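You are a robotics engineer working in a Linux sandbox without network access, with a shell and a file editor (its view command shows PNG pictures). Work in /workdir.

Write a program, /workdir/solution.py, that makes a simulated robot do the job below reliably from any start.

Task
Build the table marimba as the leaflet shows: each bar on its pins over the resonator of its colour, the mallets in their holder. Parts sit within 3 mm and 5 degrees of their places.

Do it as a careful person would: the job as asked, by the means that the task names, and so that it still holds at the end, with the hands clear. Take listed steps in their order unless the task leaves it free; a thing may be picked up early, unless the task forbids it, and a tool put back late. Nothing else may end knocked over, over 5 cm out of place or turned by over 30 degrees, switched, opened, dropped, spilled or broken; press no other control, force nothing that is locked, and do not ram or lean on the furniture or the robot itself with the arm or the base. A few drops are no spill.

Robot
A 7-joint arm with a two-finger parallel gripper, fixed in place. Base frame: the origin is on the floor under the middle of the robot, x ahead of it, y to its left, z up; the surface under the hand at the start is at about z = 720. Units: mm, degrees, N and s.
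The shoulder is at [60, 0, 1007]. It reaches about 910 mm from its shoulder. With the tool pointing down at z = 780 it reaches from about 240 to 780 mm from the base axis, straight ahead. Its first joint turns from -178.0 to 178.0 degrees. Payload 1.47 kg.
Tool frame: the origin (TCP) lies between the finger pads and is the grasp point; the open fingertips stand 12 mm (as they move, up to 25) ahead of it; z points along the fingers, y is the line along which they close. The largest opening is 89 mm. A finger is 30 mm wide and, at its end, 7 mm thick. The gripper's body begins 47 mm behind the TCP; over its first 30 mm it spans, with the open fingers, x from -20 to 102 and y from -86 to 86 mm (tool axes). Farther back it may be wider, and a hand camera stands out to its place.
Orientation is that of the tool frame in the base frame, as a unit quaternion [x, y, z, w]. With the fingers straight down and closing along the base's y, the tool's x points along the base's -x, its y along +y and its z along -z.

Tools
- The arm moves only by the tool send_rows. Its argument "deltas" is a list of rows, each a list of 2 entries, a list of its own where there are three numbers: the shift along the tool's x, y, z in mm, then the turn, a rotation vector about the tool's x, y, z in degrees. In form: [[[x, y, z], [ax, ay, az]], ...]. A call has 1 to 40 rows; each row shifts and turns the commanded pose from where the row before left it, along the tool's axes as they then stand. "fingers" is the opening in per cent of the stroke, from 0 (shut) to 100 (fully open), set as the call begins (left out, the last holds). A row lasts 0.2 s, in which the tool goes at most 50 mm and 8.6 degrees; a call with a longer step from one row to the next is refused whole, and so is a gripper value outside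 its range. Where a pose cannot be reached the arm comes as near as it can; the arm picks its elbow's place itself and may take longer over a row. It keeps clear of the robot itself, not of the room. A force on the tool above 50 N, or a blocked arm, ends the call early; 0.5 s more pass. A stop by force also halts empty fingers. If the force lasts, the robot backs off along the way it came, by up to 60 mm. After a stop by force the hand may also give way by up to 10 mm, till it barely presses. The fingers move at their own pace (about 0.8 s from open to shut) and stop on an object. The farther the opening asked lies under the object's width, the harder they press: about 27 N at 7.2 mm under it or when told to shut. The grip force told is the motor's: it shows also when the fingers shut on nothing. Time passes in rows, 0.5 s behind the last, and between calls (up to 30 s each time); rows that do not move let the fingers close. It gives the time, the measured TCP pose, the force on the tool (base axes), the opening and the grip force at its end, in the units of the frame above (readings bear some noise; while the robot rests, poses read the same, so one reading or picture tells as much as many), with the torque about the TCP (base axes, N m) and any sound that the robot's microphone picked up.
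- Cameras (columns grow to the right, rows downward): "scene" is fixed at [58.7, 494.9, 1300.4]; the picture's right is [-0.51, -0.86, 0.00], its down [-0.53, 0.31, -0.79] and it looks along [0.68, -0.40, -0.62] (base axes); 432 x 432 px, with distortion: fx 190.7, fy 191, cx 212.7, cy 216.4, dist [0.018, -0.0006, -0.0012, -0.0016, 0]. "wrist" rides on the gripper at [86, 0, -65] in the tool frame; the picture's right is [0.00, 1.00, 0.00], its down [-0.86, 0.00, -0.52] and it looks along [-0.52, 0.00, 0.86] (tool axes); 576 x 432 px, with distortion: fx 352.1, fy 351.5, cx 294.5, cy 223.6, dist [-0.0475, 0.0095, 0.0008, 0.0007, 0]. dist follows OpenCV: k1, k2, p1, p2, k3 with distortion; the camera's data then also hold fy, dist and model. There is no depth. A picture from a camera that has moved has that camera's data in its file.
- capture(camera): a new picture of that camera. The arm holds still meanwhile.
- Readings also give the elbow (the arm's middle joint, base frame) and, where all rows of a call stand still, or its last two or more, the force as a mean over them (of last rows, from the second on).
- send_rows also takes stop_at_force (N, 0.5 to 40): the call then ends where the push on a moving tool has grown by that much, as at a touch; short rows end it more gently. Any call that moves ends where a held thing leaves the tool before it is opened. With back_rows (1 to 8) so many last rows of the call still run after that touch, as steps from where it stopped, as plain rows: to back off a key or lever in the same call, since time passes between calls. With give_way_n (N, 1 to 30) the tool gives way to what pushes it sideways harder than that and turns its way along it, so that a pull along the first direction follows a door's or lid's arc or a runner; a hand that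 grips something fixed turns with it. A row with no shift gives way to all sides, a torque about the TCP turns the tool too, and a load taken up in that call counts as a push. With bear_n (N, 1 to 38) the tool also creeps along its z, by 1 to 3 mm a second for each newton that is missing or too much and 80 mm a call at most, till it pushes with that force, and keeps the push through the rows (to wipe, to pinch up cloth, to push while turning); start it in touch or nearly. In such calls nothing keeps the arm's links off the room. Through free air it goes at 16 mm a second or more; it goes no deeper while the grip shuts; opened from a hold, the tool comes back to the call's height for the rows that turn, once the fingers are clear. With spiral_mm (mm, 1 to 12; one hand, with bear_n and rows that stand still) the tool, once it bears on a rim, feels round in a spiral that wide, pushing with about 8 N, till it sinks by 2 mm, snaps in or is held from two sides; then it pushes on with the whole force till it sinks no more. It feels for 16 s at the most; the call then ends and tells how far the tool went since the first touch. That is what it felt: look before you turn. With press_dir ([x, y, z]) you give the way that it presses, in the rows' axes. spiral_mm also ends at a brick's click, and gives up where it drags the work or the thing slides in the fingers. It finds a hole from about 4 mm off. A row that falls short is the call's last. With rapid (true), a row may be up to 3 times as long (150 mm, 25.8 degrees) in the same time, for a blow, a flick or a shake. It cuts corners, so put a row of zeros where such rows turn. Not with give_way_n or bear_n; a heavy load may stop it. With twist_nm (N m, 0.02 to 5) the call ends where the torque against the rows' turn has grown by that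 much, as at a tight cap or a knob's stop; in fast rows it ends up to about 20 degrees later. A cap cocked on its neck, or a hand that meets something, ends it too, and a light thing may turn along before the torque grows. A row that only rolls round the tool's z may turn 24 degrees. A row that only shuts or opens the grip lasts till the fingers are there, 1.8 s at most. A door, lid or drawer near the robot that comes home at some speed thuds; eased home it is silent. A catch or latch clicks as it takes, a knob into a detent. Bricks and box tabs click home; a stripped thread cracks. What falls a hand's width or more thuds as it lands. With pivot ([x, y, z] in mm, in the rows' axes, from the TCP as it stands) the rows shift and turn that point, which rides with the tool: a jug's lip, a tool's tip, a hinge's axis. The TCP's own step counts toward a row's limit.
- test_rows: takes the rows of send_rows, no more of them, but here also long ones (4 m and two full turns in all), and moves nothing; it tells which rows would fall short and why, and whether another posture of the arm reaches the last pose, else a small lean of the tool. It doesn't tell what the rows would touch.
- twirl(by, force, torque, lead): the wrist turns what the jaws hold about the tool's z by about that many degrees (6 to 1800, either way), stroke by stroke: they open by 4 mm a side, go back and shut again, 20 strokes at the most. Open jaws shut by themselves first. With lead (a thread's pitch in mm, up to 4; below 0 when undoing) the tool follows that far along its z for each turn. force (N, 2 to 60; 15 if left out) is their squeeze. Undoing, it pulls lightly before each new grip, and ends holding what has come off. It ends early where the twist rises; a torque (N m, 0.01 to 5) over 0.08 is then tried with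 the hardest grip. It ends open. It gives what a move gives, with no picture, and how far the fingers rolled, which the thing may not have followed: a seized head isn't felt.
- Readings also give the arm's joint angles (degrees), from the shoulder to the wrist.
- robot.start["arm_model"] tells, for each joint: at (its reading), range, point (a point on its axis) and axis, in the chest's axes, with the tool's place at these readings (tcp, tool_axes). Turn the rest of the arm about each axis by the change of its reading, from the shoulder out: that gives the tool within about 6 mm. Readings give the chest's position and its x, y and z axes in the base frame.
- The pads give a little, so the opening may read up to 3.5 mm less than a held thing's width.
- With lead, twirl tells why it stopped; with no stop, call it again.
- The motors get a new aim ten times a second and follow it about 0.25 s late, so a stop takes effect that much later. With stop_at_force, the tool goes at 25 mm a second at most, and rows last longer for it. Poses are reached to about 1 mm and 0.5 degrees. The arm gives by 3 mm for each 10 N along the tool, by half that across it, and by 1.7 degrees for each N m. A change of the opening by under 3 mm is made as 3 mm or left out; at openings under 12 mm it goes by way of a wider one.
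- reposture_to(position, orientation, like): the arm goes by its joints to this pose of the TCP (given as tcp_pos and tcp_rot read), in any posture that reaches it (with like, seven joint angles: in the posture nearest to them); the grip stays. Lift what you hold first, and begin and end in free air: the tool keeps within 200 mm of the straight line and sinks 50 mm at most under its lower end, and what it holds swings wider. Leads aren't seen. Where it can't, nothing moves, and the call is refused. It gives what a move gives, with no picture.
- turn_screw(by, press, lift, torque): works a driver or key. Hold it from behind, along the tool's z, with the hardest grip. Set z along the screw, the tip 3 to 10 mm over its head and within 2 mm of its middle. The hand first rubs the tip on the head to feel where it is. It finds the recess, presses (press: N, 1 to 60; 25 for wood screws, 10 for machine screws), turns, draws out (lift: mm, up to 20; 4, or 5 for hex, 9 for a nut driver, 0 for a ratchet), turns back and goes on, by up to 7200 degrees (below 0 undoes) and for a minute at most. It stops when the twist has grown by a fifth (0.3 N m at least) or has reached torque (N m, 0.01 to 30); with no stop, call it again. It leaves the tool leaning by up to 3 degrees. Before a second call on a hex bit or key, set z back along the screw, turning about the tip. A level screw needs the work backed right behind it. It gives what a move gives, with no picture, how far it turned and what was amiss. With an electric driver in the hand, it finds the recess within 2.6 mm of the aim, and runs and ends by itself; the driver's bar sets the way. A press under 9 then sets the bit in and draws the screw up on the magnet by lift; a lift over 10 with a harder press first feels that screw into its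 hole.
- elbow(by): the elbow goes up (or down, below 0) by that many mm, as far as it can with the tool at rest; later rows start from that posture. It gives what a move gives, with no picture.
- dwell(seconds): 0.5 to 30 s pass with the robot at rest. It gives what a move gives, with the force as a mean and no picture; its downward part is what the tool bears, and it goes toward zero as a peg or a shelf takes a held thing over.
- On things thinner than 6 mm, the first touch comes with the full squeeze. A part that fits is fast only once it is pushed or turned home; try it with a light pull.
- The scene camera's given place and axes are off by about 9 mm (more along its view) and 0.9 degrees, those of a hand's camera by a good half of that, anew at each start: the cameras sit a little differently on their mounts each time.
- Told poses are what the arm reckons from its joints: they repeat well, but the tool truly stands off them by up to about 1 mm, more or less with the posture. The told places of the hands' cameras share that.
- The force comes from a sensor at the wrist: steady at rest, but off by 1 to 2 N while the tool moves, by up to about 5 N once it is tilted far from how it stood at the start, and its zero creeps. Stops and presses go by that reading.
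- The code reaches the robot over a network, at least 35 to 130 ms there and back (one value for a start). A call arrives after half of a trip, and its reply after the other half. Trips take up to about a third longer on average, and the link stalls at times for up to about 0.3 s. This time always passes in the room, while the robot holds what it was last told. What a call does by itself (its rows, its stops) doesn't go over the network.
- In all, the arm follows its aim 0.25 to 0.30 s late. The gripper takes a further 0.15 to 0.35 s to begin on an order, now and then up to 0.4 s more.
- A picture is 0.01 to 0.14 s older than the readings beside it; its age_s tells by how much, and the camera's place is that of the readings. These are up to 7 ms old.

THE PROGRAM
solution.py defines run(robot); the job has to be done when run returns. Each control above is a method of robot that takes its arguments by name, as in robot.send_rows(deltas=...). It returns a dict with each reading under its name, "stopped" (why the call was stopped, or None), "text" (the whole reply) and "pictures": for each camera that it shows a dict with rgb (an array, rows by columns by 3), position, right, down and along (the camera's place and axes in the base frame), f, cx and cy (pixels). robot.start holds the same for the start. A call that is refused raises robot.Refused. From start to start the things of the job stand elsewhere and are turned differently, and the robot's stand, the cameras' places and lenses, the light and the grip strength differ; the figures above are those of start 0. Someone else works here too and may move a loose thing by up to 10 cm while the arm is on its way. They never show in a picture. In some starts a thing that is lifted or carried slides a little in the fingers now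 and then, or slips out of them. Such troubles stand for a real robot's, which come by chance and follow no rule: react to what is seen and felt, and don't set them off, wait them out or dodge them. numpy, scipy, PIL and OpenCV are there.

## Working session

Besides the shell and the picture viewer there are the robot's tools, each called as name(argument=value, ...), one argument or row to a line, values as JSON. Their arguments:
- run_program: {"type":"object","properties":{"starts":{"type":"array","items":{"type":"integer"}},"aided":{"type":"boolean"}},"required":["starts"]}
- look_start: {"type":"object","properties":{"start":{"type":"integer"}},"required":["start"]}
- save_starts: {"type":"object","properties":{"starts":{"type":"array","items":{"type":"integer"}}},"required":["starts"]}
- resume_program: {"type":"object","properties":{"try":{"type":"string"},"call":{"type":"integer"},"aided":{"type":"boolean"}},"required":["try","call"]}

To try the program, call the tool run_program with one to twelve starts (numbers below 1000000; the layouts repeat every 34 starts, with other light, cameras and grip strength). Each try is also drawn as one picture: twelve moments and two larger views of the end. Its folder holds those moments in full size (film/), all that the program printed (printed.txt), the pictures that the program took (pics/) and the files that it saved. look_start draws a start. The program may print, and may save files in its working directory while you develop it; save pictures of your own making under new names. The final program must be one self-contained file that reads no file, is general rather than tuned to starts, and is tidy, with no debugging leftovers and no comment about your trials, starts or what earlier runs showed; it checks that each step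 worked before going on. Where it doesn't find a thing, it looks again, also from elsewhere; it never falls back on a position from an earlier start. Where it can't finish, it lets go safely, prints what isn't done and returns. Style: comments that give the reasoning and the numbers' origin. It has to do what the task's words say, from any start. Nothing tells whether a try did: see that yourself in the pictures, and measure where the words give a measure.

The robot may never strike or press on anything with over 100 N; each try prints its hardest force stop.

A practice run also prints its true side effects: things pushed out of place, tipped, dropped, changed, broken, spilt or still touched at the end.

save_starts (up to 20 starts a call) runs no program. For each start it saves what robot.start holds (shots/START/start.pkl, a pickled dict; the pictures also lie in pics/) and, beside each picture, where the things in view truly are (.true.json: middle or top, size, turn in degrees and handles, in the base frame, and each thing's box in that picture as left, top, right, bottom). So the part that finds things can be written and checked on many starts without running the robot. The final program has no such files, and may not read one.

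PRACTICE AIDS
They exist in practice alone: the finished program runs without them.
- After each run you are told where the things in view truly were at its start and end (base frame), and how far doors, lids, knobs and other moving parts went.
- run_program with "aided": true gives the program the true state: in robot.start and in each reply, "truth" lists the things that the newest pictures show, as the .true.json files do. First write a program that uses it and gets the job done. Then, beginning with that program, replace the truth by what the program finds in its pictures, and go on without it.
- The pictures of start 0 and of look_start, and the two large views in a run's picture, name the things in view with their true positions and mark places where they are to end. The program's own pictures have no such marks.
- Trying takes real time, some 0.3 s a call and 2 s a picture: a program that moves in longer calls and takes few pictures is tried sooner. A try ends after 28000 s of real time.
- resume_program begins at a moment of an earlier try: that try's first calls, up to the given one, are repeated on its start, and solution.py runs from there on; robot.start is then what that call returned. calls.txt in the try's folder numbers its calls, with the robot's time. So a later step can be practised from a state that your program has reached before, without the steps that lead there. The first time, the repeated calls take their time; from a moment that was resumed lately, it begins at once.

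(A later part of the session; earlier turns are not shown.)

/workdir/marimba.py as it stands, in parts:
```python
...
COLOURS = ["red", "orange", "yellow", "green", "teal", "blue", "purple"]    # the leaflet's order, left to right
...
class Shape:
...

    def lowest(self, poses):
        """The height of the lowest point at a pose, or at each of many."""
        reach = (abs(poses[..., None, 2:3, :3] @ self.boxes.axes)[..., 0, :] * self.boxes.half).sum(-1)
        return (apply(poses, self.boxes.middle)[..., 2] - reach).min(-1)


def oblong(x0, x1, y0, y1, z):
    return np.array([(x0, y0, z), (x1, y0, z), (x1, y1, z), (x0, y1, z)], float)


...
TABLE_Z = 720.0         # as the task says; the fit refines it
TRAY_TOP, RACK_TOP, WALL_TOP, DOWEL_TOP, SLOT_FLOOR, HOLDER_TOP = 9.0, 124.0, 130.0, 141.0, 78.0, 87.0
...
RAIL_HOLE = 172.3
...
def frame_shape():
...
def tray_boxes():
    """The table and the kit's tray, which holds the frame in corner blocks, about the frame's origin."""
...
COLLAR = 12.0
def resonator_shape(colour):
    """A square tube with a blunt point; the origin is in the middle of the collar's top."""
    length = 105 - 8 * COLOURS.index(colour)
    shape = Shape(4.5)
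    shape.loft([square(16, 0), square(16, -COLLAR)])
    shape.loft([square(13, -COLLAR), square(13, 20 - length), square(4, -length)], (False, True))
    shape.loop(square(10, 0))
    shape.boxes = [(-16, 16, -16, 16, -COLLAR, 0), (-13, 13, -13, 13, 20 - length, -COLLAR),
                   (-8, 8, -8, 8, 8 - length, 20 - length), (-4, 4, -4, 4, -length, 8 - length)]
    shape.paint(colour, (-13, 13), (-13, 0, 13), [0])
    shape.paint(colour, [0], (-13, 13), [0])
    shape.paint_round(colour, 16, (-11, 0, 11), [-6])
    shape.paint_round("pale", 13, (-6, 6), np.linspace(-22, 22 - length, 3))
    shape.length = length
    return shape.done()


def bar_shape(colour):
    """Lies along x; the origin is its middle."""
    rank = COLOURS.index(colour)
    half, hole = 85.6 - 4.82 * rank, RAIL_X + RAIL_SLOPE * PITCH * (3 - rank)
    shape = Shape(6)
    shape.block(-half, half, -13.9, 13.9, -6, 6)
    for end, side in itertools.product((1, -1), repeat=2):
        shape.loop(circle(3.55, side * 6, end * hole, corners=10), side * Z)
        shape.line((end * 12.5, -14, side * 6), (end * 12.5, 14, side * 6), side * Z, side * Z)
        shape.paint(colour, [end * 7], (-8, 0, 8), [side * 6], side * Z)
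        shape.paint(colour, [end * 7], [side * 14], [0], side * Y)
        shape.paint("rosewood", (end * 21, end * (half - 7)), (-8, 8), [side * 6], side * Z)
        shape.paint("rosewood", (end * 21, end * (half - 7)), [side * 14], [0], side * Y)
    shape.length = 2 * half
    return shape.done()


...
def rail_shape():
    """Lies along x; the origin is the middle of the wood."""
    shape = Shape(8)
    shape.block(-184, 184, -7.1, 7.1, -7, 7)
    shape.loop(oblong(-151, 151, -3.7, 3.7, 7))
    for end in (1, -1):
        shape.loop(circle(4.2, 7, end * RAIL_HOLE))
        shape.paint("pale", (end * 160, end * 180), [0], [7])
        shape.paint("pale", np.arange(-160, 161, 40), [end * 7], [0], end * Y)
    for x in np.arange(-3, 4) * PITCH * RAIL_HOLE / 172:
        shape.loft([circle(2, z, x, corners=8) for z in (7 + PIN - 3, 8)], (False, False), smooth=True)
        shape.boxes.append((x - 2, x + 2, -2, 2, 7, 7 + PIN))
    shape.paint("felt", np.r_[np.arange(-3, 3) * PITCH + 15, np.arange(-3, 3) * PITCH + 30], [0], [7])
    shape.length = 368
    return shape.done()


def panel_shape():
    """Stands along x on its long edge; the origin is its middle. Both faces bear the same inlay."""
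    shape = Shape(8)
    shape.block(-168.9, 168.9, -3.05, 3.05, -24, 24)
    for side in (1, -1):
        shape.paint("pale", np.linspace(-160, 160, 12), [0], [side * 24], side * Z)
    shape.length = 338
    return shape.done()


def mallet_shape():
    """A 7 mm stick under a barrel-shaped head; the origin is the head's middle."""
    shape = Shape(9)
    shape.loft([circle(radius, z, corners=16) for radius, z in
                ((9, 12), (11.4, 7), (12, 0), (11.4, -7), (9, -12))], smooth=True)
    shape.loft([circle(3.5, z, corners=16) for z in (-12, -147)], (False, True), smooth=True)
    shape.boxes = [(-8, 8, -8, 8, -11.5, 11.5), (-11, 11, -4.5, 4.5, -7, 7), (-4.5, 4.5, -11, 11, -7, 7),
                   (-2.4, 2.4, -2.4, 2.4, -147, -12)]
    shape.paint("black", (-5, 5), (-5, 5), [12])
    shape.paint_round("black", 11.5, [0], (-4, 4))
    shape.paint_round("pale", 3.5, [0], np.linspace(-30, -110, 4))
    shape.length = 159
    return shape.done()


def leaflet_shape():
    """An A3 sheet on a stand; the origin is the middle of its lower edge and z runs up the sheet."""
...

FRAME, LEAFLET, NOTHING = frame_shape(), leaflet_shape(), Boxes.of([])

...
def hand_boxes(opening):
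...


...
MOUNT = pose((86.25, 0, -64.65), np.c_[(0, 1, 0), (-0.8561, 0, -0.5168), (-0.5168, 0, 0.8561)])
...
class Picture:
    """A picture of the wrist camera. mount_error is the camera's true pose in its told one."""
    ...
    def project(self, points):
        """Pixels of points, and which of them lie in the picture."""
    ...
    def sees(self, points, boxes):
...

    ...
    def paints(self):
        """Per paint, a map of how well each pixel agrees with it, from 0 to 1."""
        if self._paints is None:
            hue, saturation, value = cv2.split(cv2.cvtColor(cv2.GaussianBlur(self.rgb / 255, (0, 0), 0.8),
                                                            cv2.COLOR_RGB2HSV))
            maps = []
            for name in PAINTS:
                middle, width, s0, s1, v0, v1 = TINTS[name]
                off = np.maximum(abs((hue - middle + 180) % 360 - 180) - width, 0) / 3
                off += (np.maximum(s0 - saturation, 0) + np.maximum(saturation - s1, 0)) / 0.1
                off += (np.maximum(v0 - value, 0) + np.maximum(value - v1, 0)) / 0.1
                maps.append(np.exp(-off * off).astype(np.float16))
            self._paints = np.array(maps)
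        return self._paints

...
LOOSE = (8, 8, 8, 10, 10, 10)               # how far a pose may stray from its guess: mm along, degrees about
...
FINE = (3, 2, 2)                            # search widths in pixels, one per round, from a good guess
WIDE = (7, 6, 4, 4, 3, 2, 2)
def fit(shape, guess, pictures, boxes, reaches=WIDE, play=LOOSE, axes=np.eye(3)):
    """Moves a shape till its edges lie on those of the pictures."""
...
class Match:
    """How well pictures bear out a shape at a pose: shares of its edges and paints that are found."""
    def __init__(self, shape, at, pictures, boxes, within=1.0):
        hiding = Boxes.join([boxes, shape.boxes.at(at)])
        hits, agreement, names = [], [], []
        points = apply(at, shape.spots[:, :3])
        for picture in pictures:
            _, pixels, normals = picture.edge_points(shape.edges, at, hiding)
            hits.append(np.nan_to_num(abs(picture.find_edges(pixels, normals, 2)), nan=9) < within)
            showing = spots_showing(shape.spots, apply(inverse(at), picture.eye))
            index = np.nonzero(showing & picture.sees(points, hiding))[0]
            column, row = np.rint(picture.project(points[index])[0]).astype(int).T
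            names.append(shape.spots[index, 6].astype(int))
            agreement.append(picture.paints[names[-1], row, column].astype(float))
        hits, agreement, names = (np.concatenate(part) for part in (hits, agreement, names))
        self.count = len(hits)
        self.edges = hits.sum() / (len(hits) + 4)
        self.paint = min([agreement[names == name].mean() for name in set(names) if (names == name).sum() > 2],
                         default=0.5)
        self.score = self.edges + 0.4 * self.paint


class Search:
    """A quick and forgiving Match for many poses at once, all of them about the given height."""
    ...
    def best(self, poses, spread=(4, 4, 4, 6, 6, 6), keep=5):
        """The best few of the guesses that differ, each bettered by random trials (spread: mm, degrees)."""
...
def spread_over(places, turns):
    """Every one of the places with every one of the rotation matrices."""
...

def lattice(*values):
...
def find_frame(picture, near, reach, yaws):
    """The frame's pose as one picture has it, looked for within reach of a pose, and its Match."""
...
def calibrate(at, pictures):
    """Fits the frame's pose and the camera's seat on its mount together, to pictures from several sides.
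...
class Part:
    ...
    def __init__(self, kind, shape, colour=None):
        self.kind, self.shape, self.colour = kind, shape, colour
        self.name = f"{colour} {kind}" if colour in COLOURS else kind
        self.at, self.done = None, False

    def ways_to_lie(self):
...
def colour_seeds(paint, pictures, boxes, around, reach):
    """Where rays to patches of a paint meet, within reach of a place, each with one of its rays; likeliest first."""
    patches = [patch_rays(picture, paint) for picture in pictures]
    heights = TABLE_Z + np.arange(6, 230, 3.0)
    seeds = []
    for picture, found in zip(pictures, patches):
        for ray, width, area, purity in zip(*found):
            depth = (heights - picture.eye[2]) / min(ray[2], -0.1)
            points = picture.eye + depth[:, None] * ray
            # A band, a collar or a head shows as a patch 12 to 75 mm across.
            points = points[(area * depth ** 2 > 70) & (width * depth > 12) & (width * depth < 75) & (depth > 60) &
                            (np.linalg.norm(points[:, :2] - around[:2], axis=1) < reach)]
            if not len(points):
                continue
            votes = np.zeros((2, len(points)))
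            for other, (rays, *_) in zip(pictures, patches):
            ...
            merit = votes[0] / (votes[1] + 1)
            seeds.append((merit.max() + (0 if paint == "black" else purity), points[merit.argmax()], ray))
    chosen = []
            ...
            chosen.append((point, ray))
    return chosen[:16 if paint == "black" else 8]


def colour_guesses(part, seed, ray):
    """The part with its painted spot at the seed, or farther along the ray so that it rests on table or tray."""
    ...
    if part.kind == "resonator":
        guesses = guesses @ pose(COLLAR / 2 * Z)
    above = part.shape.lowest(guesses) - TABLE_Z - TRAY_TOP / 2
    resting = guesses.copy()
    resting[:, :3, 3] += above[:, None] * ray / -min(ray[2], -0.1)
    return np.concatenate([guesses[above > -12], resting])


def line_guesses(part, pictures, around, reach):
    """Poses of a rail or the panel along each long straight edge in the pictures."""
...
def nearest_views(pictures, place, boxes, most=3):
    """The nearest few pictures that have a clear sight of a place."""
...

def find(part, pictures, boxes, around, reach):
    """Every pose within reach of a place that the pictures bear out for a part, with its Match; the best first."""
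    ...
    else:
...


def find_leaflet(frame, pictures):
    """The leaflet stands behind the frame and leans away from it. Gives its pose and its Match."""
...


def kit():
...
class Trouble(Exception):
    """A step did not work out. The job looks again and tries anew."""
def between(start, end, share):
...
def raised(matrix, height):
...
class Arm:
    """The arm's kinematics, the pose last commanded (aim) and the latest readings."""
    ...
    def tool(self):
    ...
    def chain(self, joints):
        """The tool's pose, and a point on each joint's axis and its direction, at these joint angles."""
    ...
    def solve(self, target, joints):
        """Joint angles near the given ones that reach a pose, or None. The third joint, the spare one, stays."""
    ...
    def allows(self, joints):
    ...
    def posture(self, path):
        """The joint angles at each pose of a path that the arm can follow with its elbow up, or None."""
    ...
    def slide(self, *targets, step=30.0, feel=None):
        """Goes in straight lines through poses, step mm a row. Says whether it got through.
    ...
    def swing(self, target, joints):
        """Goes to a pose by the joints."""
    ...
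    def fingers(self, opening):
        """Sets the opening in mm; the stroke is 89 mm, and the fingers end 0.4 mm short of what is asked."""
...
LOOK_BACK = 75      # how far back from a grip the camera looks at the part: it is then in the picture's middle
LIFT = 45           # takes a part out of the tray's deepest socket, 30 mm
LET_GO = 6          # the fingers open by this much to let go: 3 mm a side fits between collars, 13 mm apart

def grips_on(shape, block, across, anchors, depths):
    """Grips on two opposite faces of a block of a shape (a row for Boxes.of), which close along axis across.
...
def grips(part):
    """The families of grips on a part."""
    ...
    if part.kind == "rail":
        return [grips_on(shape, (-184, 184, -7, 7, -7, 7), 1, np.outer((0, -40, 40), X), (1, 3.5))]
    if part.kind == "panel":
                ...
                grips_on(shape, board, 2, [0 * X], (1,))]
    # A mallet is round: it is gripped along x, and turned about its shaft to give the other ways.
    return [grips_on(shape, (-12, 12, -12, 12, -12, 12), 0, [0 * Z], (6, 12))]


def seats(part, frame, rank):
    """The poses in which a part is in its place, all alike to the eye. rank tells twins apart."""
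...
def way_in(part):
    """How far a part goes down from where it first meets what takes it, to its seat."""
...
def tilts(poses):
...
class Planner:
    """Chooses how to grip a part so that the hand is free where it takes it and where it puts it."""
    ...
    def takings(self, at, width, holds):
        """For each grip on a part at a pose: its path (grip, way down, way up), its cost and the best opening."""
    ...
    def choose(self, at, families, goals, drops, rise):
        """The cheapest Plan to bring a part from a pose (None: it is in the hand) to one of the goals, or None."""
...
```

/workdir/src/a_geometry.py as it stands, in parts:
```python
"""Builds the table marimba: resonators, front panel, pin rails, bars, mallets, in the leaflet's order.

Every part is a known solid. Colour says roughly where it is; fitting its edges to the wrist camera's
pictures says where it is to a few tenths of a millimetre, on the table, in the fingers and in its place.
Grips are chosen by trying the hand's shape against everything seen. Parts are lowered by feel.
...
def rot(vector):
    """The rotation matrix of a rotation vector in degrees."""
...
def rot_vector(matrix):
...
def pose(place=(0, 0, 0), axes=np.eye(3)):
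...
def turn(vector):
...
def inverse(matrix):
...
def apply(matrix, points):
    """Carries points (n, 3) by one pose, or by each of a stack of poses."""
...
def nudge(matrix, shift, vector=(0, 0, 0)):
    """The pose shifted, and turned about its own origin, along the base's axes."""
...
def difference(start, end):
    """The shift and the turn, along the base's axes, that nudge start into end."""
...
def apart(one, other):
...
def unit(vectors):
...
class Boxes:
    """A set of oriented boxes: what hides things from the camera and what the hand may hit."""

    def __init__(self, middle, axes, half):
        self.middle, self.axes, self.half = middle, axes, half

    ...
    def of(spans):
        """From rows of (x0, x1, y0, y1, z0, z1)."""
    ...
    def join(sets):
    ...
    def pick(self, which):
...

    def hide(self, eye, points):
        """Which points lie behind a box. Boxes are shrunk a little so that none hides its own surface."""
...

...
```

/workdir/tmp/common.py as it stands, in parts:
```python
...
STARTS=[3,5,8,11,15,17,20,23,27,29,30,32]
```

```bash
cd /workdir; python - <<'E'
s=open('src/d_finding.py').read()
i=s.index('def find(part'); j=s.index('def find_leaflet')
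s=s[:i]+'''def settle(part, guess, pictures, boxes, play=LOOSE, reaches=WIDE):
    """Fits a loose part and settles what pictures leave open. Gives the pose and its Match."""
    at = fit(part.shape, guess, pictures, boxes, reaches, play)
    if part.kind == "bar" and at[2, 2] < 0:
        at = at @ turn(180 * X)         # both faces look alike
    if part.kind == "mallet":           # its roll is free: x is made level
        level = unit(np.cross(Y if at[2, 2] > 0.9 else Z, at[:3, 2]))
        at = pose(at[:3, 3], np.c_[level, np.cross(at[:3, 2], level), at[:3, 2]])
    match = Match(part.shape, at, pictures, boxes)
    if part.kind == "resonator" and at[2, 2] > 0.95:
        # From above a lean is hard to tell, and a tube that stands on its point can hardly have one.
        upright = nudge(at, 0 * Z, np.degrees(np.cross(at[:3, 2], Z)))
        upright = fit(part.shape, upright, pictures, boxes, FINE, (*play[:3], 0.02, 0.02, 10))
        other = Match(part.shape, upright, pictures, boxes)
        if other.edges > match.edges - 0.1:
            return upright, other
    return at, match


def find(part, pictures, boxes, around, reach):
    """The poses within reach of a place that the pictures bear out for a part, each with its Match."""
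    def tried(groups):
        rough = []
        for guesses, views, spread in groups:
            if views and len(guesses):
                search = Search(part.shape, views, boxes, np.median(guesses[:, 2, 3]))
                rough += zip(*search.best(guesses, spread, 14 if len(groups) == 1 else 3))
        rough = [(guess, nearest_views(pictures, guess[:3, 3], boxes, 4))
                 for guess, _ in sorted(rough, key=lambda pair: -pair[1])[:14]]
        fits = [settle(part, guess, views, boxes) for guess, views in rough if views]
        return [(at, match) for at, match in fits if match.good and part.shape.lowest(at) > TABLE_Z - 6]

    if part.kind in ("rail", "panel"):
        views = nearest_views(pictures, around, boxes, 5) or pictures
        return tried([(line_guesses(part, views, around, reach), views, (5, 5, 2, 1, 1, 1))])
    # Glare can wash a colour out; a resonator's black mouth and a bar's dark wood still show then.
    for paint in [part.colour] + {"resonator": ["black"], "bar": ["rosewood"], "mallet": []}[part.kind]:
        found = tried([(colour_guesses(part, paint, seed, ray), nearest_views(pictures, seed, boxes), (4, 4, 4, 6, 6, 6))
                       for seed, ray in colour_seeds(paint, pictures, boxes, around, reach)])
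        if found:
            break
    return found


def packed(part, frame, pictures, boxes):
    """The same as find, for the places that the tray has for rails, panel and mallets."""
    if part.kind == "mallet":
        leans = [rot(lean) for lean in lattice(range(-4, 5, 2), range(-4, 5, 2), [0])]
        groups = [frame @ spread_over([(x, -430, TRAY_TOP + 1)], leans) @ pose(147 * Z) for x in (15, -55)]
    else:
        places = {"rail": [(-168, -5, TRAY_TOP + 7), (-210, -5, TRAY_TOP + 7)], "panel": [(-124, -5, TRAY_TOP + 24)]}
        groups = [frame @ spread_over([place], [rot(90 * Z)]) for place in places.get(part.kind, [])]
    found = []
    for guesses in groups:
        views = nearest_views(pictures, guesses[0, :3, 3], boxes, 4)
        if views:
            scores = Search(part.shape, views, boxes, guesses[0, 2, 3]).scores(guesses)
            found.append(settle(part, guesses[scores.argmax()], views, boxes))
    return [(at, match) for at, match in found if match.score > 1.1]


'''+s[j:]
s=s.replace('''def colour_guesses(part, seed, ray):''','''def colour_guesses(part, paint, seed, ray):''')
s=s.replace('''        guesses = guesses @ pose(COLLAR / 2 * Z)
''','''        guesses = guesses @ pose(COLLAR / 2 * Z)
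    if paint == "rosewood":             # the patch is the wood on one side of the band
        guesses = np.concatenate([guesses @ pose(end * (part.shape.length / 4 + 6) * X) for end in (1, -1)])
''')
s=s.replace('''            # A band, a collar or a head shows as a patch 12 to 75 mm across.''','''            # A band, a collar, a head or half a bar shows as a patch 12 to 80 mm across.''').replace("width * depth < 75","width * depth < 80")
s=s.replace('''return chosen[:16 if paint == "black" else 8]''','''return chosen[:8 if paint in COLOURS else 24]''')
s=s.replace('''(0 if paint == "black" else purity)''','''purity * (paint in COLOURS)''')
s=s.replace("self.at, self.done = None, False","self.at, self.done = None, False\n        self.grips = None")
open('src/d_finding.py','w').write(s)

s=open('src/c_seeing.py').read()
s=s.replace('''        self.paint = min([agreement[names == name].mean() for name in set(names) if (names == name).sum() > 2],
                         default=0.5)
        self.score = self.edges + 0.4 * self.paint
''','''        # The shape's first paint is the one that tells it from others; out of sight, it counts as doubtful.
        shares = [agreement[names == name].mean() for name in set(names) if (names == name).sum() > 2]
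        self.paint = min(shares + [1.0 if (names == shape.spots[0, 6]).sum() > 2 else 0.2])
        self.score = self.edges + 0.4 * self.paint
        # A thing that is there shows over two thirds of its edges; by chance, up to about half are found.
        self.good = self.score > 0.92 and self.paint > 0.15
''')
s=s.replace('''                off += (np.maximum(s0 - saturation, 0) + np.maximum(saturation - s1, 0)) / 0.1
''','''                if name == "orange":        # once its red is clipped, more light turns it towards yellow
                    off[(value > 0.985) & (hue > middle) & (hue < 53)] = 0
                off += (np.maximum(np.where(value > 0.985, s0 / 2, s0) - saturation, 0) +
                        np.maximum(saturation - s1, 0)) / 0.1
''')
open('src/c_seeing.py','w').write(s)

s=open('src/f_grips.py').read()
s=s.replace('''    # A mallet is round: it is gripped along x, and turned about its shaft to give the other ways.
    return [grips_on(shape, (-12, 12, -12, 12, -12, 12), 0, [0 * Z], (6, 12))]''','''    width, holds, cost = grips_on(shape, (-12, 12, -12, 12, -12, 12), 0, [0 * Z], (8, 14))
    rolls = range(0, 180, 30)           # a mallet's head is round
    return [(width, np.concatenate([turn(roll * Z) @ holds for roll in rolls]), np.tile(cost, len(rolls)))]''')
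s=s.replace("np.outer((0, -40, 40), X), (1, 3.5))]","np.outer((0, -40, 40), X), (-3.4, -1.5, 1, 3.5))]")
open('src/f_grips.py','w').write(s)
E
cat > src/g_job.py <<'E'
# --------------------------------------------------------------------------------------------------- job

# Views of the kit about the frame's origin: the camera's place, the point it looks at and its yaw. Together they
# show the tray and the table round it twice over, and the frame from four sides.
SURVEY = [((-80, 330, 450), (-60, 350, 20), 0), ((-10, 430, 400), (-30, 360, 20), 70), ((-30, 230, 370), (0, 60, 110), 90),
          ((-130, 0, 390), (20, 0, 110), 135), ((-110, 0, 410), (-150, 0, 20), 0), ((-30, -230, 370), (0, -60, 110), -90),
          ((-10, -410, 420), (-30, -340, 20), -70), ((-80, -320, 450), (-60, -340, 20), 0)]


def viewpoint(eye, target, yaw):
    """The tool's pose that has the camera look from eye at target, the picture's top towards yaw."""
    along = unit(np.subtract(target, eye))
    right = unit(np.cross(along, rot(yaw * Z) @ X))
    return pose(eye, np.c_[right, np.cross(along, right), along]) @ inverse(MOUNT)


class Job:
    def __init__(self, robot):
        self.robot, self.arm, self.parts = robot, Arm(robot), kit()
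        self.frame = self.leaflet = None
        self.mount_error = np.eye(4)
        self.held = self.plan = None        # the part in the fingers, and the Plan that says how it is held
        self.overview = []

    # ---- what is where

    def fixed(self):
        """The boxes of what stays put: table, tray, frame, leaflet and the parts that are built in."""
        if self.frame is None:
            return Boxes.of([(150, 1200, -700, 700, 0, TABLE_Z + 200)])
        sets = [FRAME.boxes.at(self.frame), TRAY.at(self.frame)]
        sets += [] if self.leaflet is None else [LEAFLET.boxes.at(self.leaflet)]
        return Boxes.join(sets + [part.shape.boxes.at(part.at) for part in self.parts if part.done])

    def loose(self, without=None):
        return Boxes.join(part.shape.boxes.at(part.at) for part in self.parts
                          if part.at is not None and not part.done and part is not without)

    def things(self, without=None):
        return Boxes.join([self.fixed(), self.loose(without)])

    def planner(self, part):
        return Planner(self.arm, self.fixed(), self.loose(part), BESIDE_TRAY.at(self.frame))

    def look(self):
        return Picture(self.robot.capture(camera="wrist")["pictures"]["wrist"], self.arm.opening, self.mount_error)

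    def look_from(self, views):
        """Pictures from those of the views (eye, target, yaw) that the arm can take."""
        pictures = []
        for view in views:
            try:
                self.travel(viewpoint(*view))
                pictures.append(self.look())
            except Trouble:
                continue
        return pictures

    def look_all_over(self, shift=(0, 0, 0), twist=0):
        return self.look_from((apply(self.frame, np.add(eye, shift)), apply(self.frame, target), yaw + twist)
                              for eye, target, yaw in SURVEY)

    def find_the_frame(self):
        """Finds the frame from high up, then pins it down together with the camera's seat on the hand."""
        for attempt, (x, y) in enumerate(((520, 0), (520, 200), (520, -200), (400, 0), (620, 0))):
            for picture in self.look_from([((min(x, 540), y, 1270), (x, y, TABLE_Z), 0)]):
                yaws = np.arange(-30, 31, 2.5) if attempt else (-2.5, 0, 2.5)
                at, match = find_frame(picture, pose((x + 30, y, TABLE_Z)), 160, yaws)
                if match.edges > 0.8 and match.count > 150:
                    self.frame = pose((*at[:2, 3], TABLE_Z), rot(rot_vector(at[:3, :3])[2] * Z))
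                    self.leaflet = find_leaflet(self.frame, [picture])[0]
                    self.overview = [picture] + self.look_all_over()
                    fitted = calibrate(self.frame, self.overview)
                    if fitted:
                        self.frame, self.mount_error = fitted
                        at, match = find_leaflet(self.frame, self.overview)
                        self.leaflet = at if match.good else None
                        return
        raise Trouble("the frame is not to be seen")

    def assign(self, sightings):
        """Gives each part the best of its sightings (part, pose, Match) that no other part has taken."""
        for part, at, _ in sorted(sightings, key=lambda sighting: -sighting[2].score):
            others = Boxes.join(other.shape.boxes.at(other.at) for other in self.parts if other.at is not None)
            if part.at is None and part.shape.boxes.gaps(others, at)[0] > -4:
                part.at = at

    def missing(self):
        return [part for part in self.parts if part.at is None and part is not self.held]

    def locate(self, pictures, around=None, reach=750):
        """Looks in pictures for the parts whose place isn't known."""
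        if around is None:
            around = apply(self.frame, (-100, 0, 0))
            self.assign([(part, *seen) for part in self.missing()
                         for seen in packed(part, self.frame, pictures, self.things())])
        things, found = self.things(), {}
        for part in self.missing():
            if part.name not in found:
                found[part.name] = find(part, pictures, things, around, reach)
        self.assign([(part, *seen) for part in self.missing() for seen in found[part.name]])

    def look_for(self, part, around):
        """Looks for a part from two sides of where it was last, then all over from ever new places."""
        if part.at is None and around is not None:
            target = np.r_[around[:2], TABLE_Z + 30]
            inward = -unit(target * (1, 1, 0))
            eye = target + inward * max(60, np.linalg.norm(target[:2]) - 580) + 370 * Z
            pictures = self.look_from((eye + side * 70 * np.cross(Z, inward), target, side * 30) for side in (1, -1))
            self.recheck(pictures, target, 250)
        for shift, twist in (((0, 0, 0), 0), ((-70, 0, 20), 25), ((50, 0, 0), -25)):
            if part.at is None:
                self.overview = self.look_all_over(shift, twist)
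                self.recheck(self.overview, None, 750)
        if part.at is None:
            raise Trouble(f"the {part.name} is not to be seen")

    def recheck(self, pictures, around, reach):
        """Checks the loose parts that pictures should show; those that have been moved are looked for in them."""
        for part in self.parts:
            if part.at is None or part.done or (around is not None and np.linalg.norm(part.at[:3, 3] - around) > reach):
                continue
            boxes = self.things(part)
            views = nearest_views(pictures, part.at[:3, 3], boxes)
            if views and Match(part.shape, part.at, views, boxes).count > 25:
                # One picture tells height poorly, so the height known before is trusted to a millimetre.
                at, match = settle(part, part.at, views, boxes, (5, 5, 0.3, 0.7, 0.7, 6))
                if match.good:
                    part.at = at
                elif match.score < 0.7:
                    part.at = None
        if pictures and self.missing():
            self.locate(pictures, around, reach)

    # ---- getting about

    def load(self):
        """The boxes of the hand and of what it holds, in the tool's frame."""
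        hand = hand_boxes(self.arm.opening)
        return Boxes.join([hand, self.held.shape.boxes.at(inverse(self.plan.hold))]) if self.held else hand

    def free(self, path, things, room):
        """Whether the load keeps that much room along a path, or no less than it has at the path's ends."""
        gaps = self.load().gaps(things, path)
        return gaps.min() > min(room, gaps[0] - 1, gaps[-1] - 1)

    def way_up(self, path, things, height):
        """A pose over the path's last with the load above a height, and the joints there. Nearer in, if need be."""
        last = path[-1]
        lift = max(0.0, height - self.load().lowest(last))
        for inward in (0, 50, 100, 160):
            top = nudge(last, lift * Z - inward * unit(last[:3, 3] * (1, 1, 0)))
            line = [between(last, top, share) for share in np.linspace(0, 1, 7)]
            joints = self.arm.posture(path + line[3::3])
            if joints is not None and self.free(line, things, 6):
                return top, joints[-1]
        return None, None

    def travel(self, target, then=None):
        """Goes to a pose, over the top of all things, in a posture from which the pose then is in reach too."""
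        arm, things = self.arm, self.things()
        far, turned = apart(arm.aim, target)
        ahead = [target] + ([] if then is None else [then])
        if (far < 130 and turned < 20 and all(arm.allows(arm.solve(at, arm.joints)) for at in ahead) and
                self.free([between(arm.aim, target, share) for share in np.linspace(0, 1, 8)], things, 6)):
            return self.arrive(arm.slide(target))
        # The tallest things are the mallets: 170 mm in the tray and 220 mm in their holder.
        tallest = TABLE_Z + (220 if any(part.done and part.kind == "mallet" for part in self.parts) else 170)
        for more, by_home in itertools.product((35, 90, 170), (False, True)):
            end, joints = self.way_up(ahead[::-1], things, tallest + more)
            if end is None:
                continue
            start = self.way_up([arm.aim], things, tallest + more)[0]
            start = raised(arm.aim, max(0.0, tallest + more - self.load().lowest(arm.aim))) if start is None else start
            stops = [arm.solve(start, arm.joints), joints]
            stops[0] = arm.joints if stops[0] is None else stops[0]
            if by_home:         # a posture with the hand high and pointing down, halfway round
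                stops.insert(1, (stops[0] + joints) / 2 * (1, 0, 0, 0, 0, 0, 1) + (0, -10, 0, 90, 0, 80, 0))
            arcs = [[arm.chain(one + share * (other - one))[0] for share in np.linspace(0, 1, 20)]
                    for one, other in zip(stops, stops[1:])]
            if all(self.free(arc, things, 22) for arc in arcs):
                if apart(arm.aim, start)[0] > 3:
                    self.arrive(arm.slide(start, step=40))
                tops = [arc[-1] for arc in arcs[:-1]] + [end]
                if all(arm.swing(top, stop) for top, stop in zip(tops, stops[1:])):
                    return self.arrive(apart(end, target)[0] < 0.1 or arm.slide(target, step=40))
                self.arrive(True)
        raise Trouble("there is no free way")

    def arrive(self, went):
        """Checks a move: the part is still held, nothing was in the way, and the tool is where it should be."""
        if self.held and self.arm.opening < self.plan.width - 5:
            part, self.held = self.held, None
            part.seen = self.arm.tool[:3, 3]
            raise Trouble(f"the {part.name} slipped out of the fingers")
        far, turned = apart(self.arm.tool, self.arm.aim)
        if not went or far > 6 or turned > 3:
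            self.arm.aim = self.arm.tool
            raise Trouble("a move was cut short")

    # ---- taking and putting

    def places(self, part):
        """The goals, the heights that the part may drop from and the height of the way in, for its seat."""
        twins = [other for other in self.parts if other.name == part.name and other.done]
        # A tube that is in its hole slides home by itself, so fingers held aslant may let go of it early.
        drops = (0, 5, 10, 15) if part.kind == "resonator" else (0,)
        return seats(part, self.frame, len(twins)), drops, way_in(part) + HOVER

    def resting_places(self, part):
        """The same for laying a resonator down on bare ground, collar towards the robot, where a grip at 45
        degrees takes it and stands it up. The best spot comes first."""
        planner, things, places = self.planner(part), self.things(part), self.places(part)
        spots = lattice(range(-200, 41, 30), (-500, -300, 300, 360, 480, 520), [0])
        spots[:, 2] = np.where(abs(spots[:, 1]) < 440, TRAY_TOP, 0)
        found = []
        for spot in sorted(apply(self.frame, spots), key=lambda spot: np.linalg.norm(spot - part.at[:3, 3])):
            heading = np.degrees(np.arctan2(spot[1], spot[0]))
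            for yaw in (heading, heading / 2, 0):
                at = pose(spot + 16.5 * Z, rot(yaw * Z) @ rot(-90 * Y))
                if part.shape.boxes.gaps(things.pick(things.middle[:, 2] > TABLE_Z + 5), at)[0] < 10 or not self.bare(part, at):
                    continue
                plan = planner.choose(at, part.grips[:2], *places)
                if plan:
                    found.append((plan.cost, at))
                    break
            if len(found) > 3:
                break
        goals = [at @ turn(roll * Z) for _, at in sorted(found, key=lambda pair: pair[0]) for roll in range(0, 360, 90)]
        return np.array(goals).reshape(-1, 4, 4), (0, 4, 8), 40

    def bare(self, part, at):
        """Whether the ground under a pose is of one level and looks plain: no edge of anything, nothing unknown."""
        ground = apply(at, lattice([-16.5], range(-24, 25, 6), range(-int(part.shape.length) - 10, 20, 6)))
        on_tray = (abs(apply(inverse(self.frame), ground) - TRAY.middle[1]) < TRAY.half[1] + 1)[:, :2].all(1)
        views = [view for view in self.overview if view.sees(ground + Z, self.things()).all()]
        if on_tray.any() != on_tray.all() or not views:
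            return False
        colours = cv2.remap(views[0].rgb, views[0].project(ground)[0][None], None, cv2.INTER_LINEAR)[0]
        tints = colours / (colours.sum(1, keepdims=True) + 1)       # shadows change the brightness alone
        return np.percentile(abs(tints - np.median(tints, 0)).max(1), 92) < 0.025

    def prepare(self, part):
        """A Plan for a part, its places, and whether they are its seat or just a better place to take it from."""
        part.grips = part.grips or grips(part)
        places = self.places(part)
        plan = self.planner(part).choose(part.at, part.grips[:2], *places)
        if part.kind == "resonator" and (plan is None or plan.cost > 10) and part.moves < 2:
            aside = self.resting_places(part)
            other = self.planner(part).choose(part.at, part.grips, *aside) if len(aside[0]) else None
            if other and (plan is None or other.cost < plan.cost - 3):
                return other, aside, False
        if plan is None:
            raise Trouble(f"the hand finds no room to take the {part.name}")
        return plan, places, True

    def approach(self, part):
        """Plans a grip and brings the hand before it, till a picture from there shows the part where it was planned."""
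        for _ in range(5):
            self.look_for(part, part.seen)
            part.seen, planned = part.at[:3, 3], part.at
            plan, places, final = self.prepare(part)
            if abs(self.arm.opening - plan.opening) > 3 and self.load().lowest(self.arm.aim) > TABLE_Z + 150:
                self.arm.fingers(plan.opening)
            self.travel(plan.path[3], plan.path[0])
            if abs(self.arm.opening - plan.opening) > 3:
                self.arm.fingers(plan.opening)
            picture = self.look()
            self.recheck([picture], part.seen, 220)
            if part.at is None or not Match(part.shape, part.at, [picture], self.things(part)).good:
                part.at = None
                continue
            far, turned = apart(planned, part.at)
            paths, cost, _ = self.planner(part).takings(part.at, plan.width, plan.hold[None])
            if far < 6 and turned < 8 and np.isfinite(cost[0]):
                return plan._replace(path=paths[0]), places, final
        raise Trouble(f"the {part.name} is not where it seemed to be")

    def take(self, part, plan):
        arm, grip = self.arm, plan.path[0]
        self.arrive(arm.slide(plan.path[2], grip @ pose(-35 * Z), step=20))
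        if not arm.slide(grip, step=4, feel=5):
            short = apart(arm.tool, grip)[0]
            arm.slide(arm.aim @ pose((-1 if short < 2.5 else short - LOOK_BACK) * Z))
            if short >= 2.5:
                part.at = None
                raise Trouble(f"the fingers met something on their way to the {part.name}")
        arm.fingers(0)
        # The pads give by up to 3.5 mm.
        if not plan.width - 4.5 < arm.opening < plan.width + 2.5:
            arm.fingers(plan.opening)
            arm.slide(plan.path[3], step=15)
            part.at = None
            raise Trouble(f"the fingers did not close on the {part.name} as they should")
        self.held, self.plan = part, plan._replace(hold=inverse(part.at) @ arm.aim)
        part.origin, part.at = part.at, None
        start = arm.aim
        self.arrive(arm.slide(raised(start, 6), raised(start, 16), raised(start, LIFT), step=12))

    def sight_held(self):
        """Looks at the held part. Gives the picture and the part's pose in it, and notes how it is held."""
        part, picture = self.held, self.look()
        guess, things, axes = picture.tool @ inverse(self.plan.hold), self.things(), picture.tool[:3, :3]
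        play = (6, 1, 6, 1, 8, 1)           # between flat pads it can only slide, and turn about their axis
        at = fit(part.shape, guess, [picture], things, (12, 9, 7, 5, 4, 3, 2, 2), play, axes)
        match = Match(part.shape, at, [picture], things, within=1.5)
        if match.edges < 0.7:
            pad = picture.tool @ pose(18 * Z)
            slips = spread_over(lattice(range(-12, 13, 3), [0], range(-15, 10, 3)),
                                [rot(by * Y) for by in np.arange(-40, 41, 2.5)])
            search = Search(part.shape, [picture], NOTHING, at[2, 3])
            for other in search.best(pad @ slips @ inverse(pad) @ guess, (0.7,) * 6)[0]:
                other = fit(part.shape, other, [picture], things, WIDE, play, axes)
                at, match = max((at, match), (other, Match(part.shape, other, [picture], things, within=1.5)),
                                key=lambda pair: pair[1].score)
        if match.edges > 0.5:
            self.plan = self.plan._replace(hold=inverse(at) @ picture.tool)
        return picture, match.edges > 0.5

    def line_up(self, places, final):
        """Holds the part over its goal and checks that by sight. Gives the tool's pose with the part in its goal."""
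        part, rise, offset = self.held, places[2], np.zeros(3)
        self.travel(raised(self.plan.goal, rise) @ self.plan.hold, self.plan.goal @ self.plan.hold)
        for attempt in range(5):
            before = self.plan
            picture, seen = self.sight_held()
            self.arrive(True)
            far, turned = apart(before.hold, self.plan.hold)
            if far > 2.5 or turned > 3:     # it has slid: the fingers may need other room now
                plan = self.planner(part).choose(None, [(before.width, self.plan.hold[None], np.zeros(1))], *places)
                if plan is None:
                    raise Trouble(f"the {part.name} has slid too far in the fingers")
                self.plan = self.plan._replace(goal=plan.goal, drop=plan.drop)
                self.travel(raised(plan.goal, rise) @ plan.hold, plan.goal @ plan.hold)
                continue
            # Seen in the same picture as the part, the frame shares its errors, and they drop out.
            frame = fit(FRAME, self.frame, [picture], Boxes.join([self.things(), self.load().at(picture.tool)]),
                        (6, 4, 3, 2, 2), (1, 1, 0.5, 0.03, 0.03, 0.08)) if final else self.frame
            goal = frame @ inverse(self.frame) @ self.plan.goal
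            ends = part.shape.ends
            miss = np.linalg.norm((apply(picture.tool @ inverse(self.plan.hold), ends) - apply(goal, ends))[:, :2], axis=1)
            shift, vector = difference(picture.tool, goal @ self.plan.hold)
            self.note(attempt, miss, shift, vector, picture, frame)
            target = nudge(self.arm.aim, shift, vector)
            if not final or not seen or miss.max() < PLAY[part.kind] or attempt == 4:
                return target
            # The arm ignores steps under a millimetre, so each correction is part of a longer move.
            self.arrive(self.arm.slide(raised(target, rise + 6), raised(target, rise - HOVER + 5), step=8))
        raise Trouble(f"the {part.name} keeps sliding in the fingers")

    def note(self, *values):
        pass

    def lower(self, target, final):
        """Lowers the held part by feel. Says whether it went all the way."""
        arm, drop = self.arm, self.plan.drop
        above = arm.aim[2, 3] - target[2, 3]
        end = raised(target, drop or -2)
        arm.slide(raised(target, above - 1), step=3)
        if above - drop > 14:
            went = arm.slide(raised(end, 8), step=4.5, feel=6) and arm.slide(end, step=2, feel=5)
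        else:
            went = arm.slide(end, step=2, feel=5)
        self.arrive(True)
        return went or not final or arm.tool[2, 3] - target[2, 3] < drop + 2

    def put(self, places, final):
        """Brings the held part to its goal, lets go and checks in a picture that it is there."""
        part, arm = self.held, self.arm
        for attempt in range(4):
            target = self.line_up(places, final)
            if self.lower(target, final):
                break
            self.arrive(arm.slide(raised(target, places[2]), step=10))
        else:
            raise Trouble(f"the {part.name} does not go in")
        self.let_go(self.plan.goal)
        picture, things = self.look(), self.things(part)
        if not final:
            part.moves += 1
            return self.recheck([picture], part.seen, 150)
        at = fit(part.shape, part.at, [picture], things, WIDE, (3, 3, 3, 2, 2, 3))
        match = Match(part.shape, at, [picture], things, within=1.5)
        self.note(match, part.at, at)
        far, turned = apart(part.at, at)
        if match.edges < 0.5 or far > 3 or turned > 4:
            part.at = at if match.good else None
            raise Trouble(f"the {part.name} did not stay in its place")
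        part.done = True

    def let_go(self, at):
        """Opens the fingers a little and draws them straight up off the part, which is then at that pose."""
        part, arm, self.held = self.held, self.arm, None
        part.at, part.seen = at, at[:3, 3]
        arm.fingers(self.plan.width + LET_GO)
        start = arm.aim
        arm.slide(raised(start, 5), raised(start, 25), raised(start, 70), step=15)

    def put_back(self):
        """Sets the held part down where it was taken from."""
        part = self.held
        self.plan = self.plan._replace(goal=part.origin, drop=0)
        try:
            self.travel(raised(part.origin, LIFT) @ self.plan.hold, part.origin @ self.plan.hold)
            self.lower(part.origin @ self.plan.hold, False)
        except Trouble:
            if self.held:
                self.arm.slide(raised(self.arm.aim, TABLE_Z - self.load().lowest(self.arm.aim)), step=4, feel=4)
        if self.held:
            self.let_go(self.arm.aim @ inverse(self.plan.hold))

    def install(self, part):
        """One go at a part. Says what went wrong, if anything."""
        try:
            while not part.done:
                plan, places, final = self.approach(part)
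                self.take(part, plan)
                self.put(places, final)
        except Trouble as trouble:
            print(f"{part.name}: {trouble}")
            if self.held:
                self.put_back()

    def build(self):
        self.find_the_frame()
        self.locate(self.overview)
        bars = [part for part in self.parts if part.kind == "bar"]
        steps = [[part for part in self.parts if part.kind == kind] for kind in ("resonator", "panel", "rail")]
        steps += [bars[:4], bars[4:], [part for part in self.parts if part.kind == "mallet"]]
        for step in steps:
            if step[0].kind == "resonator":     # those that stand go first, the tallest first: they topple at a touch
                step.sort(key=lambda part: -part.at[2, 3] if part.at is not None else 0)
            for _, part in itertools.product(range(4), step):
                self.install(part)
            if not all(part.done for part in step):
                raise Trouble("the next step would cover what is missing")


def run(robot):
    job = Job(robot)
    try:
        job.build()
    except Trouble as trouble:
        print("Stopped:", trouble)
    left = [part.name for part in job.parts if not part.done]
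    print("Not done: " + ", ".join(left) if left else "The marimba is built.")
E
python - <<'E'
s=open('/workdir/src/b_shapes.py').read()
i=s.index("\n    def lowest(self, poses):"); j=s.index("def oblong")
s=s[:i]+"\n\n"+s[j:]
s=s.replace("FRAME, LEAFLET, NOTHING = frame_shape(), leaflet_shape(), Boxes.of([])","""FRAME, LEAFLET, TRAY, NOTHING = frame_shape(), leaflet_shape(), tray_boxes(), Boxes.of([])
BESIDE_TRAY = Boxes.of([(-330, 400, 465, 700, 0, 100), (-330, 400, -700, -460, 0, 100)])    # other things may lie here""")
s=s.replace("    shape.length = length\n","    shape.length, shape.ends = length, np.outer((-COLLAR, 20 - length), Z)\n")
s=s.replace("    shape.length = 2 * half\n","    shape.length, shape.ends = 2 * half, np.outer((hole, -hole), X)\n")
s=s.replace("    shape.length = 368\n","    shape.length, shape.ends = 368, np.outer((RAIL_HOLE, -RAIL_HOLE), X)\n")
s=s.replace("    shape.length = 338\n","    shape.length, shape.ends = 338, np.outer((167, -167), X)\n")
s=s.replace("    shape.length = 159\n","    shape.length, shape.ends = 159, np.outer((-147, -118), Z)\n")
open('/workdir/src/b_shapes.py','w').write(s)
s=open('/workdir/src/a_geometry.py').read()
s=s.replace('''    def hide(self''','''    def lowest(self, poses):
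        """The height of the lowest point, with the set carried to a pose or to each of many."""
        reach = (abs(poses[..., None, 2:3, :3] @ self.axes)[..., 0, :] * self.half).sum(-1)
        return (apply(poses, self.middle)[..., 2] - reach).min(-1)

    def hide(self''')
open('/workdir/src/a_geometry.py','w').write(s)
s=open('/workdir/src/d_finding.py').read()
s=s.replace("part.shape.lowest(","part.shape.boxes.lowest(")
s=s.replace("self.grips = None","self.grips = self.seen = self.origin = None\n        self.moves = 0")
open('/workdir/src/d_finding.py','w').write(s)
s=open('/workdir/src/f_grips.py').read()
s=s.replace("LET_GO = 6 ","HOVER = 12          # how high a part is held over what takes it, for a look\nPLAY = {\"resonator\": 1.0, \"panel\": 0.5, \"rail\": 0.45, \"bar\": 1.2, \"mallet\": 0.6}\nLET_GO = 6 ")
open('/workdir/src/f_grips.py','w').write(s)
E
cat > tmp/debug.py <<'E'


# ---- debugging
import time as _time, pickle as _pickle, traceback as _tb
np.set_printoptions(precision=2, suppress=True, linewidth=200)
_log = open("log.txt", "w")
_S = dict(n=0, job=None, t=_time.process_time())
def log(*a):
    j = _S["job"]
    print(f"[{j.arm.reading['time_s']:.0f}]" if j else "", *a, file=_log, flush=True)
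def _wrap(cls, name, after):
    f = getattr(cls, name)
    def g(self, *a, **k):
        try:
            r = f(self, *a, **k)
        except Trouble as e:
            log("  !", name, e); raise
        after(self, r, *a, **k)
        return r
    setattr(cls, name, g)
def _d(a, b): return np.concatenate(difference(a, b))
def _init(self, r, *a): _S["job"] = self
_wrap(Job, "__init__", _init)
def _look(self, p):
    _S["n"] += 1
    st = dict(rgb=cv2.imencode(".png", p.rgb.astype(np.uint8))[1], told=p.told, focal=p.focal, centre=p.centre, dist=p.dist, opening=self.arm.opening, E=self.mount_error,
              aim=self.arm.aim, frame=self.frame, leaflet=self.leaflet, parts=[(q.name, q.at, q.done) for q in self.parts], held=self.held and self.held.name, hold=self.plan and self.plan.hold, goal=self.plan and self.plan.goal)
    _pickle.dump(st, open(f"p{_S['n']:03}.pkl", "wb"))
    log("  pic", _S["n"], "lag", _d(self.arm.aim, p.tool), "q", self.arm.joints.round())
_wrap(Job, "look", _look)
_wrap(Job, "find_the_frame", lambda s, r: log("frame", s.frame[:3, 3], rot_vector(s.frame[:3, :3]), "E", _d(np.eye(4), s.mount_error), "leaflet", s.leaflet is not None and s.leaflet[:3, 3]))
_wrap(Job, "locate", lambda s, r, *a: log("  located; missing", [p.name for p in s.missing()]))
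def _prep(s, r, part):
    p = r[0]
    log(part.name.upper(), part.at[:3, 3].round(), f"cost {p.cost:.1f} w{p.width:.0f}/{p.opening:.0f} tilt {tilts(p.path[0]):.0f}/{tilts(p.goal @ p.hold):.0f} drop {p.drop:.0f} final {r[2]}", "hold", p.hold[:3, 3])
_wrap(Job, "prepare", _prep)
_wrap(Job, "approach", lambda s, r, part: log("  approach: moved", _d(s.arm.aim, r[0].path[3])))
_wrap(Job, "take", lambda s, r, *a: log("  took: width", s.arm.opening, s.arm.reading["grasp_force"], "F", s.arm.reading["force"]))
def _send(s, r, rows, **k):
    if r: log("  stop:", r[:150], "F", s.reading["force"], "T", s.reading["torque"], "w", s.opening)
    t = s.reading["text"]
    for w in ("sound", "heard", "short"):
        if w in t and not r: log("  text:", t[max(0, t.index(w) - 60):t.index(w) + 100].replace("\n", " "))
_wrap(Arm, "send", _send)
def _swing(s, r, target, joints):
    if not r or abs(s.joints - joints).max() > 25: log("  swing", r, s.reading["stopped"], joints.round(), s.joints.round())
_wrap(Arm, "swing", _swing)
_wrap(Job, "lower", lambda s, r, target, final: log("  lowered", r, _d(target, s.arm.tool), "F", s.arm.reading["force"], "T", s.arm.reading["torque"]))
_sh = Job.sight_held
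def _sight(self):
    h = self.plan.hold; r = _sh(self)
    m = Match(self.held.shape, r[0].tool @ inverse(self.plan.hold), [r[0]], self.things(), within=1.5)
    log("  held: change", _d(inverse(h), inverse(self.plan.hold)), f"edges {m.edges:.2f} paint {m.paint:.2f} n {m.count}")
    return r
Job.sight_held = _sight
def _note(self, *v):
    if len(v) == 3: log(f"  placed: edges {v[0].edges:.2f} paint {v[0].paint:.2f} n {v[0].count}", _d(v[1], v[2]))
    else: log("  line", v[0], "miss", v[1], v[2], v[3], "frame", _d(self.frame, v[5]))
Job.note = _note
for _n in ("travel", "put", "line_up", "look_for"): _wrap(Job, _n, lambda *a, **k: None)
_run = run
def run(robot):
    try:
        _run(robot)
    except Exception:
        log(_tb.format_exc()); print(_tb.format_exc()[-600:])
    log("cpu", round(_time.process_time() - _S["t"]), "pictures", _S["n"])
E
cat > mk.sh <<'E'
#!/bin/bash
cd /workdir; ./build.sh; cat marimba.py tmp/debug.py > solution.py; python -m pyflakes marimba.py 2>/dev/null; python -c "import marimba"
E
chmod +x mk.sh; ./mk.sh; export OMP_NUM_THREADS=1 OPENBLAS_NUM_THREADS=1; cat > tmp/t7.py <<'E'
from common import *
class R: pass
for s in (sys.argv[1:] or STARTS):
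    D,P,T,E,tr=load(s); gt=pickle.load(open(f'runs/007_start{s}/gt.pkl','rb'))
    r=R();r.start=D['start'];j=Job(r);j.frame=T;t=time.time()
    L,m=find_leaflet(T,P);j.leaflet=L;L0,m0=find_leaflet(T,P[:1]);t1=time.time()
    j.locate(P);o=[]
    for p in j.parts:
        if p.at is None:o.append(p.name+' none');continue
        if p.name in gt:
            d=np.linalg.norm(p.at[:3,3]-gt[p.name][:3,3])
            if d>2.5:o.append(f'{p.name} {d:.0f}')
        elif abs(apply(inverse(T),p.at[:3,3])[1]+5)>3 and p.kind=='rail': o.append(str(apply(inverse(T),p.at[:3,3]))+str(rot_vector(p.at[:3,:3])))
    print(s,'leaflet',round(m.score,2),np.round(apart(L,L0),1),round(t1-t),round(time.time()-t1),o,flush=True)
E
timeout 570 python tmp/t7.py
```

```text
3 leaflet 1.38 [0.6 0.3] 7 22 []
5 leaflet 1.38 [1.6 1.2] 7 27 ['[-243.94  -46.61    7.37][ -1.37   1.43 -89.92]']
8 leaflet 1.36 [1.5 1.6] 7 23 []
11 leaflet 1.37 [0.7 0.1] 6 20 []
15 leaflet 1.38 [0.4 0.3] 6 20 []
17 leaflet 1.35 [1.7 0.8] 6 25 ['[-234.24  -16.09   16.53][  9.71  -8.19 -99.69]']
20 leaflet 1.37 [0.7 1.3] 6 22 []
23 leaflet 1.37 [0.6 0.5] 6 19 []
27 leaflet 1.35 [0.5 0.3] 6 18 []
29 leaflet 1.31 [1.6 1.1] 6 18 []
30 leaflet 1.38 [0.6 0.7] 6 26 ['orange resonator none']
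32 leaflet 1.38 [0.5 0.6] 6 23 ['orange resonator none', 'purple resonator 3', 'teal bar 3']
```

run_program(
  starts=[20],
)

```text
start 20: the program ran to its end; ended at 182 s after 92 calls; force stops 0; side effects: marimba orange pipe is still touched; picture: runs/008_start20/film.png
truly, at the start (base frame, mm): red resonator middle [640.0, 310.0, 781.0], turned -90.0 degrees; red marimba bar middle [493.0, -300.0, 742.0], turned -90.0 degrees; orange resonator middle [640.0, -245.0, 777.0], turned -90.0 degrees; orange marimba bar middle [516.0, 245.0, 742.0], turned -80.0 degrees; yellow resonator middle [698.0, 438.0, 773.0], turned -164.0 degrees; yellow marimba bar middle [509.0, 327.0, 742.0], turned -84.0 degrees; green resonator middle [677.0, -365.0, 769.0], turned 1.0 degrees; green marimba bar middle [493.0, -245.0, 742.0], turned -90.0 degrees; teal resonator middle [700.0, 288.0, 765.0], turned 177.0 degrees; teal marimba bar middle [478.0, 472.0, 736.0], turned 155.0 degrees; blue resonator middle [693.0, -286.0, 761.0], turned 133.0 degrees; blue marimba bar middle [527.0, -348.0, 742.0], turned 89.0 degrees; purple resonator middle [640.0, 365.0, 757.0], turned -90.0 degrees; purple marimba bar middle [378.0, 331.0, 726.0], turned -179.0 degrees; inlaid front panel middle [501.0, 10.0, 753.0], turned -90.0 degrees; pin rail middle [457.0, 10.0, 745.0], turned -90.0 degrees
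truly, at the end (base frame, mm): red resonator middle [625.0, 149.0, 805.0], turned -90.0 degrees; red marimba bar middle [493.0, -300.0, 742.0], turned -90.0 degrees; orange resonator middle [639.0, -246.0, 792.0], turned -89.0 degrees; orange marimba bar middle [516.0, 245.0, 742.0], turned -80.0 degrees; yellow resonator middle [698.0, 438.0, 773.0], turned -164.0 degrees; yellow marimba bar middle [509.0, 327.0, 742.0], turned -84.0 degrees; green resonator middle [677.0, -365.0, 769.0], turned 1.0 degrees; green marimba bar middle [493.0, -245.0, 742.0], turned -90.0 degrees; teal marimba bar middle [479.0, 472.0, 736.0], turned 155.0 degrees; blue resonator middle [693.0, -286.0, 761.0], turned 133.0 degrees; blue marimba bar middle [527.0, -348.0, 742.0], turned 89.0 degrees; purple resonator middle [640.0, 365.0, 757.0], turned -90.0 degrees; purple marimba bar middle [378.0, 331.0, 726.0], turned -179.0 degrees; inlaid front panel middle [501.0, 10.0, 753.0], turned -90.0 degrees; pin rail middle [457.0, 10.0, 745.0], turned -90.0 degrees; marimba mallet middle [640.0, -415.0, 808.0], turned -90.0 degrees
orange resonator: the orange resonator does not go in
 "solution.py", line 1025, in slide
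    rows.append([row[:3, 3].tolist(), rot_vector(row[:3, :3]).tolist()])
                                      ~~~~~~~~~~^^^^^^^^^^^^^
  File "solution.py", line 26, in rot_vector
    return Rotation.from_matrix(matrix).as_rotvec(degrees=True)
           ~~~~~~~~~~~~~~~~~~~~^^^^^^^^
  File "scipy/spatial/transform/_rotation.pyx", line 1143, in scipy.spatial.transform._rotation.Rotation.from_matrix
ValueError: Non-positive determinant (left-handed or null coordinate frame) in rotation matrix 0: [[ 0.   -0.01 -0.  ]
 [-0.01  1.    0.  ]
 [-0.    0.    0.  ]].
```

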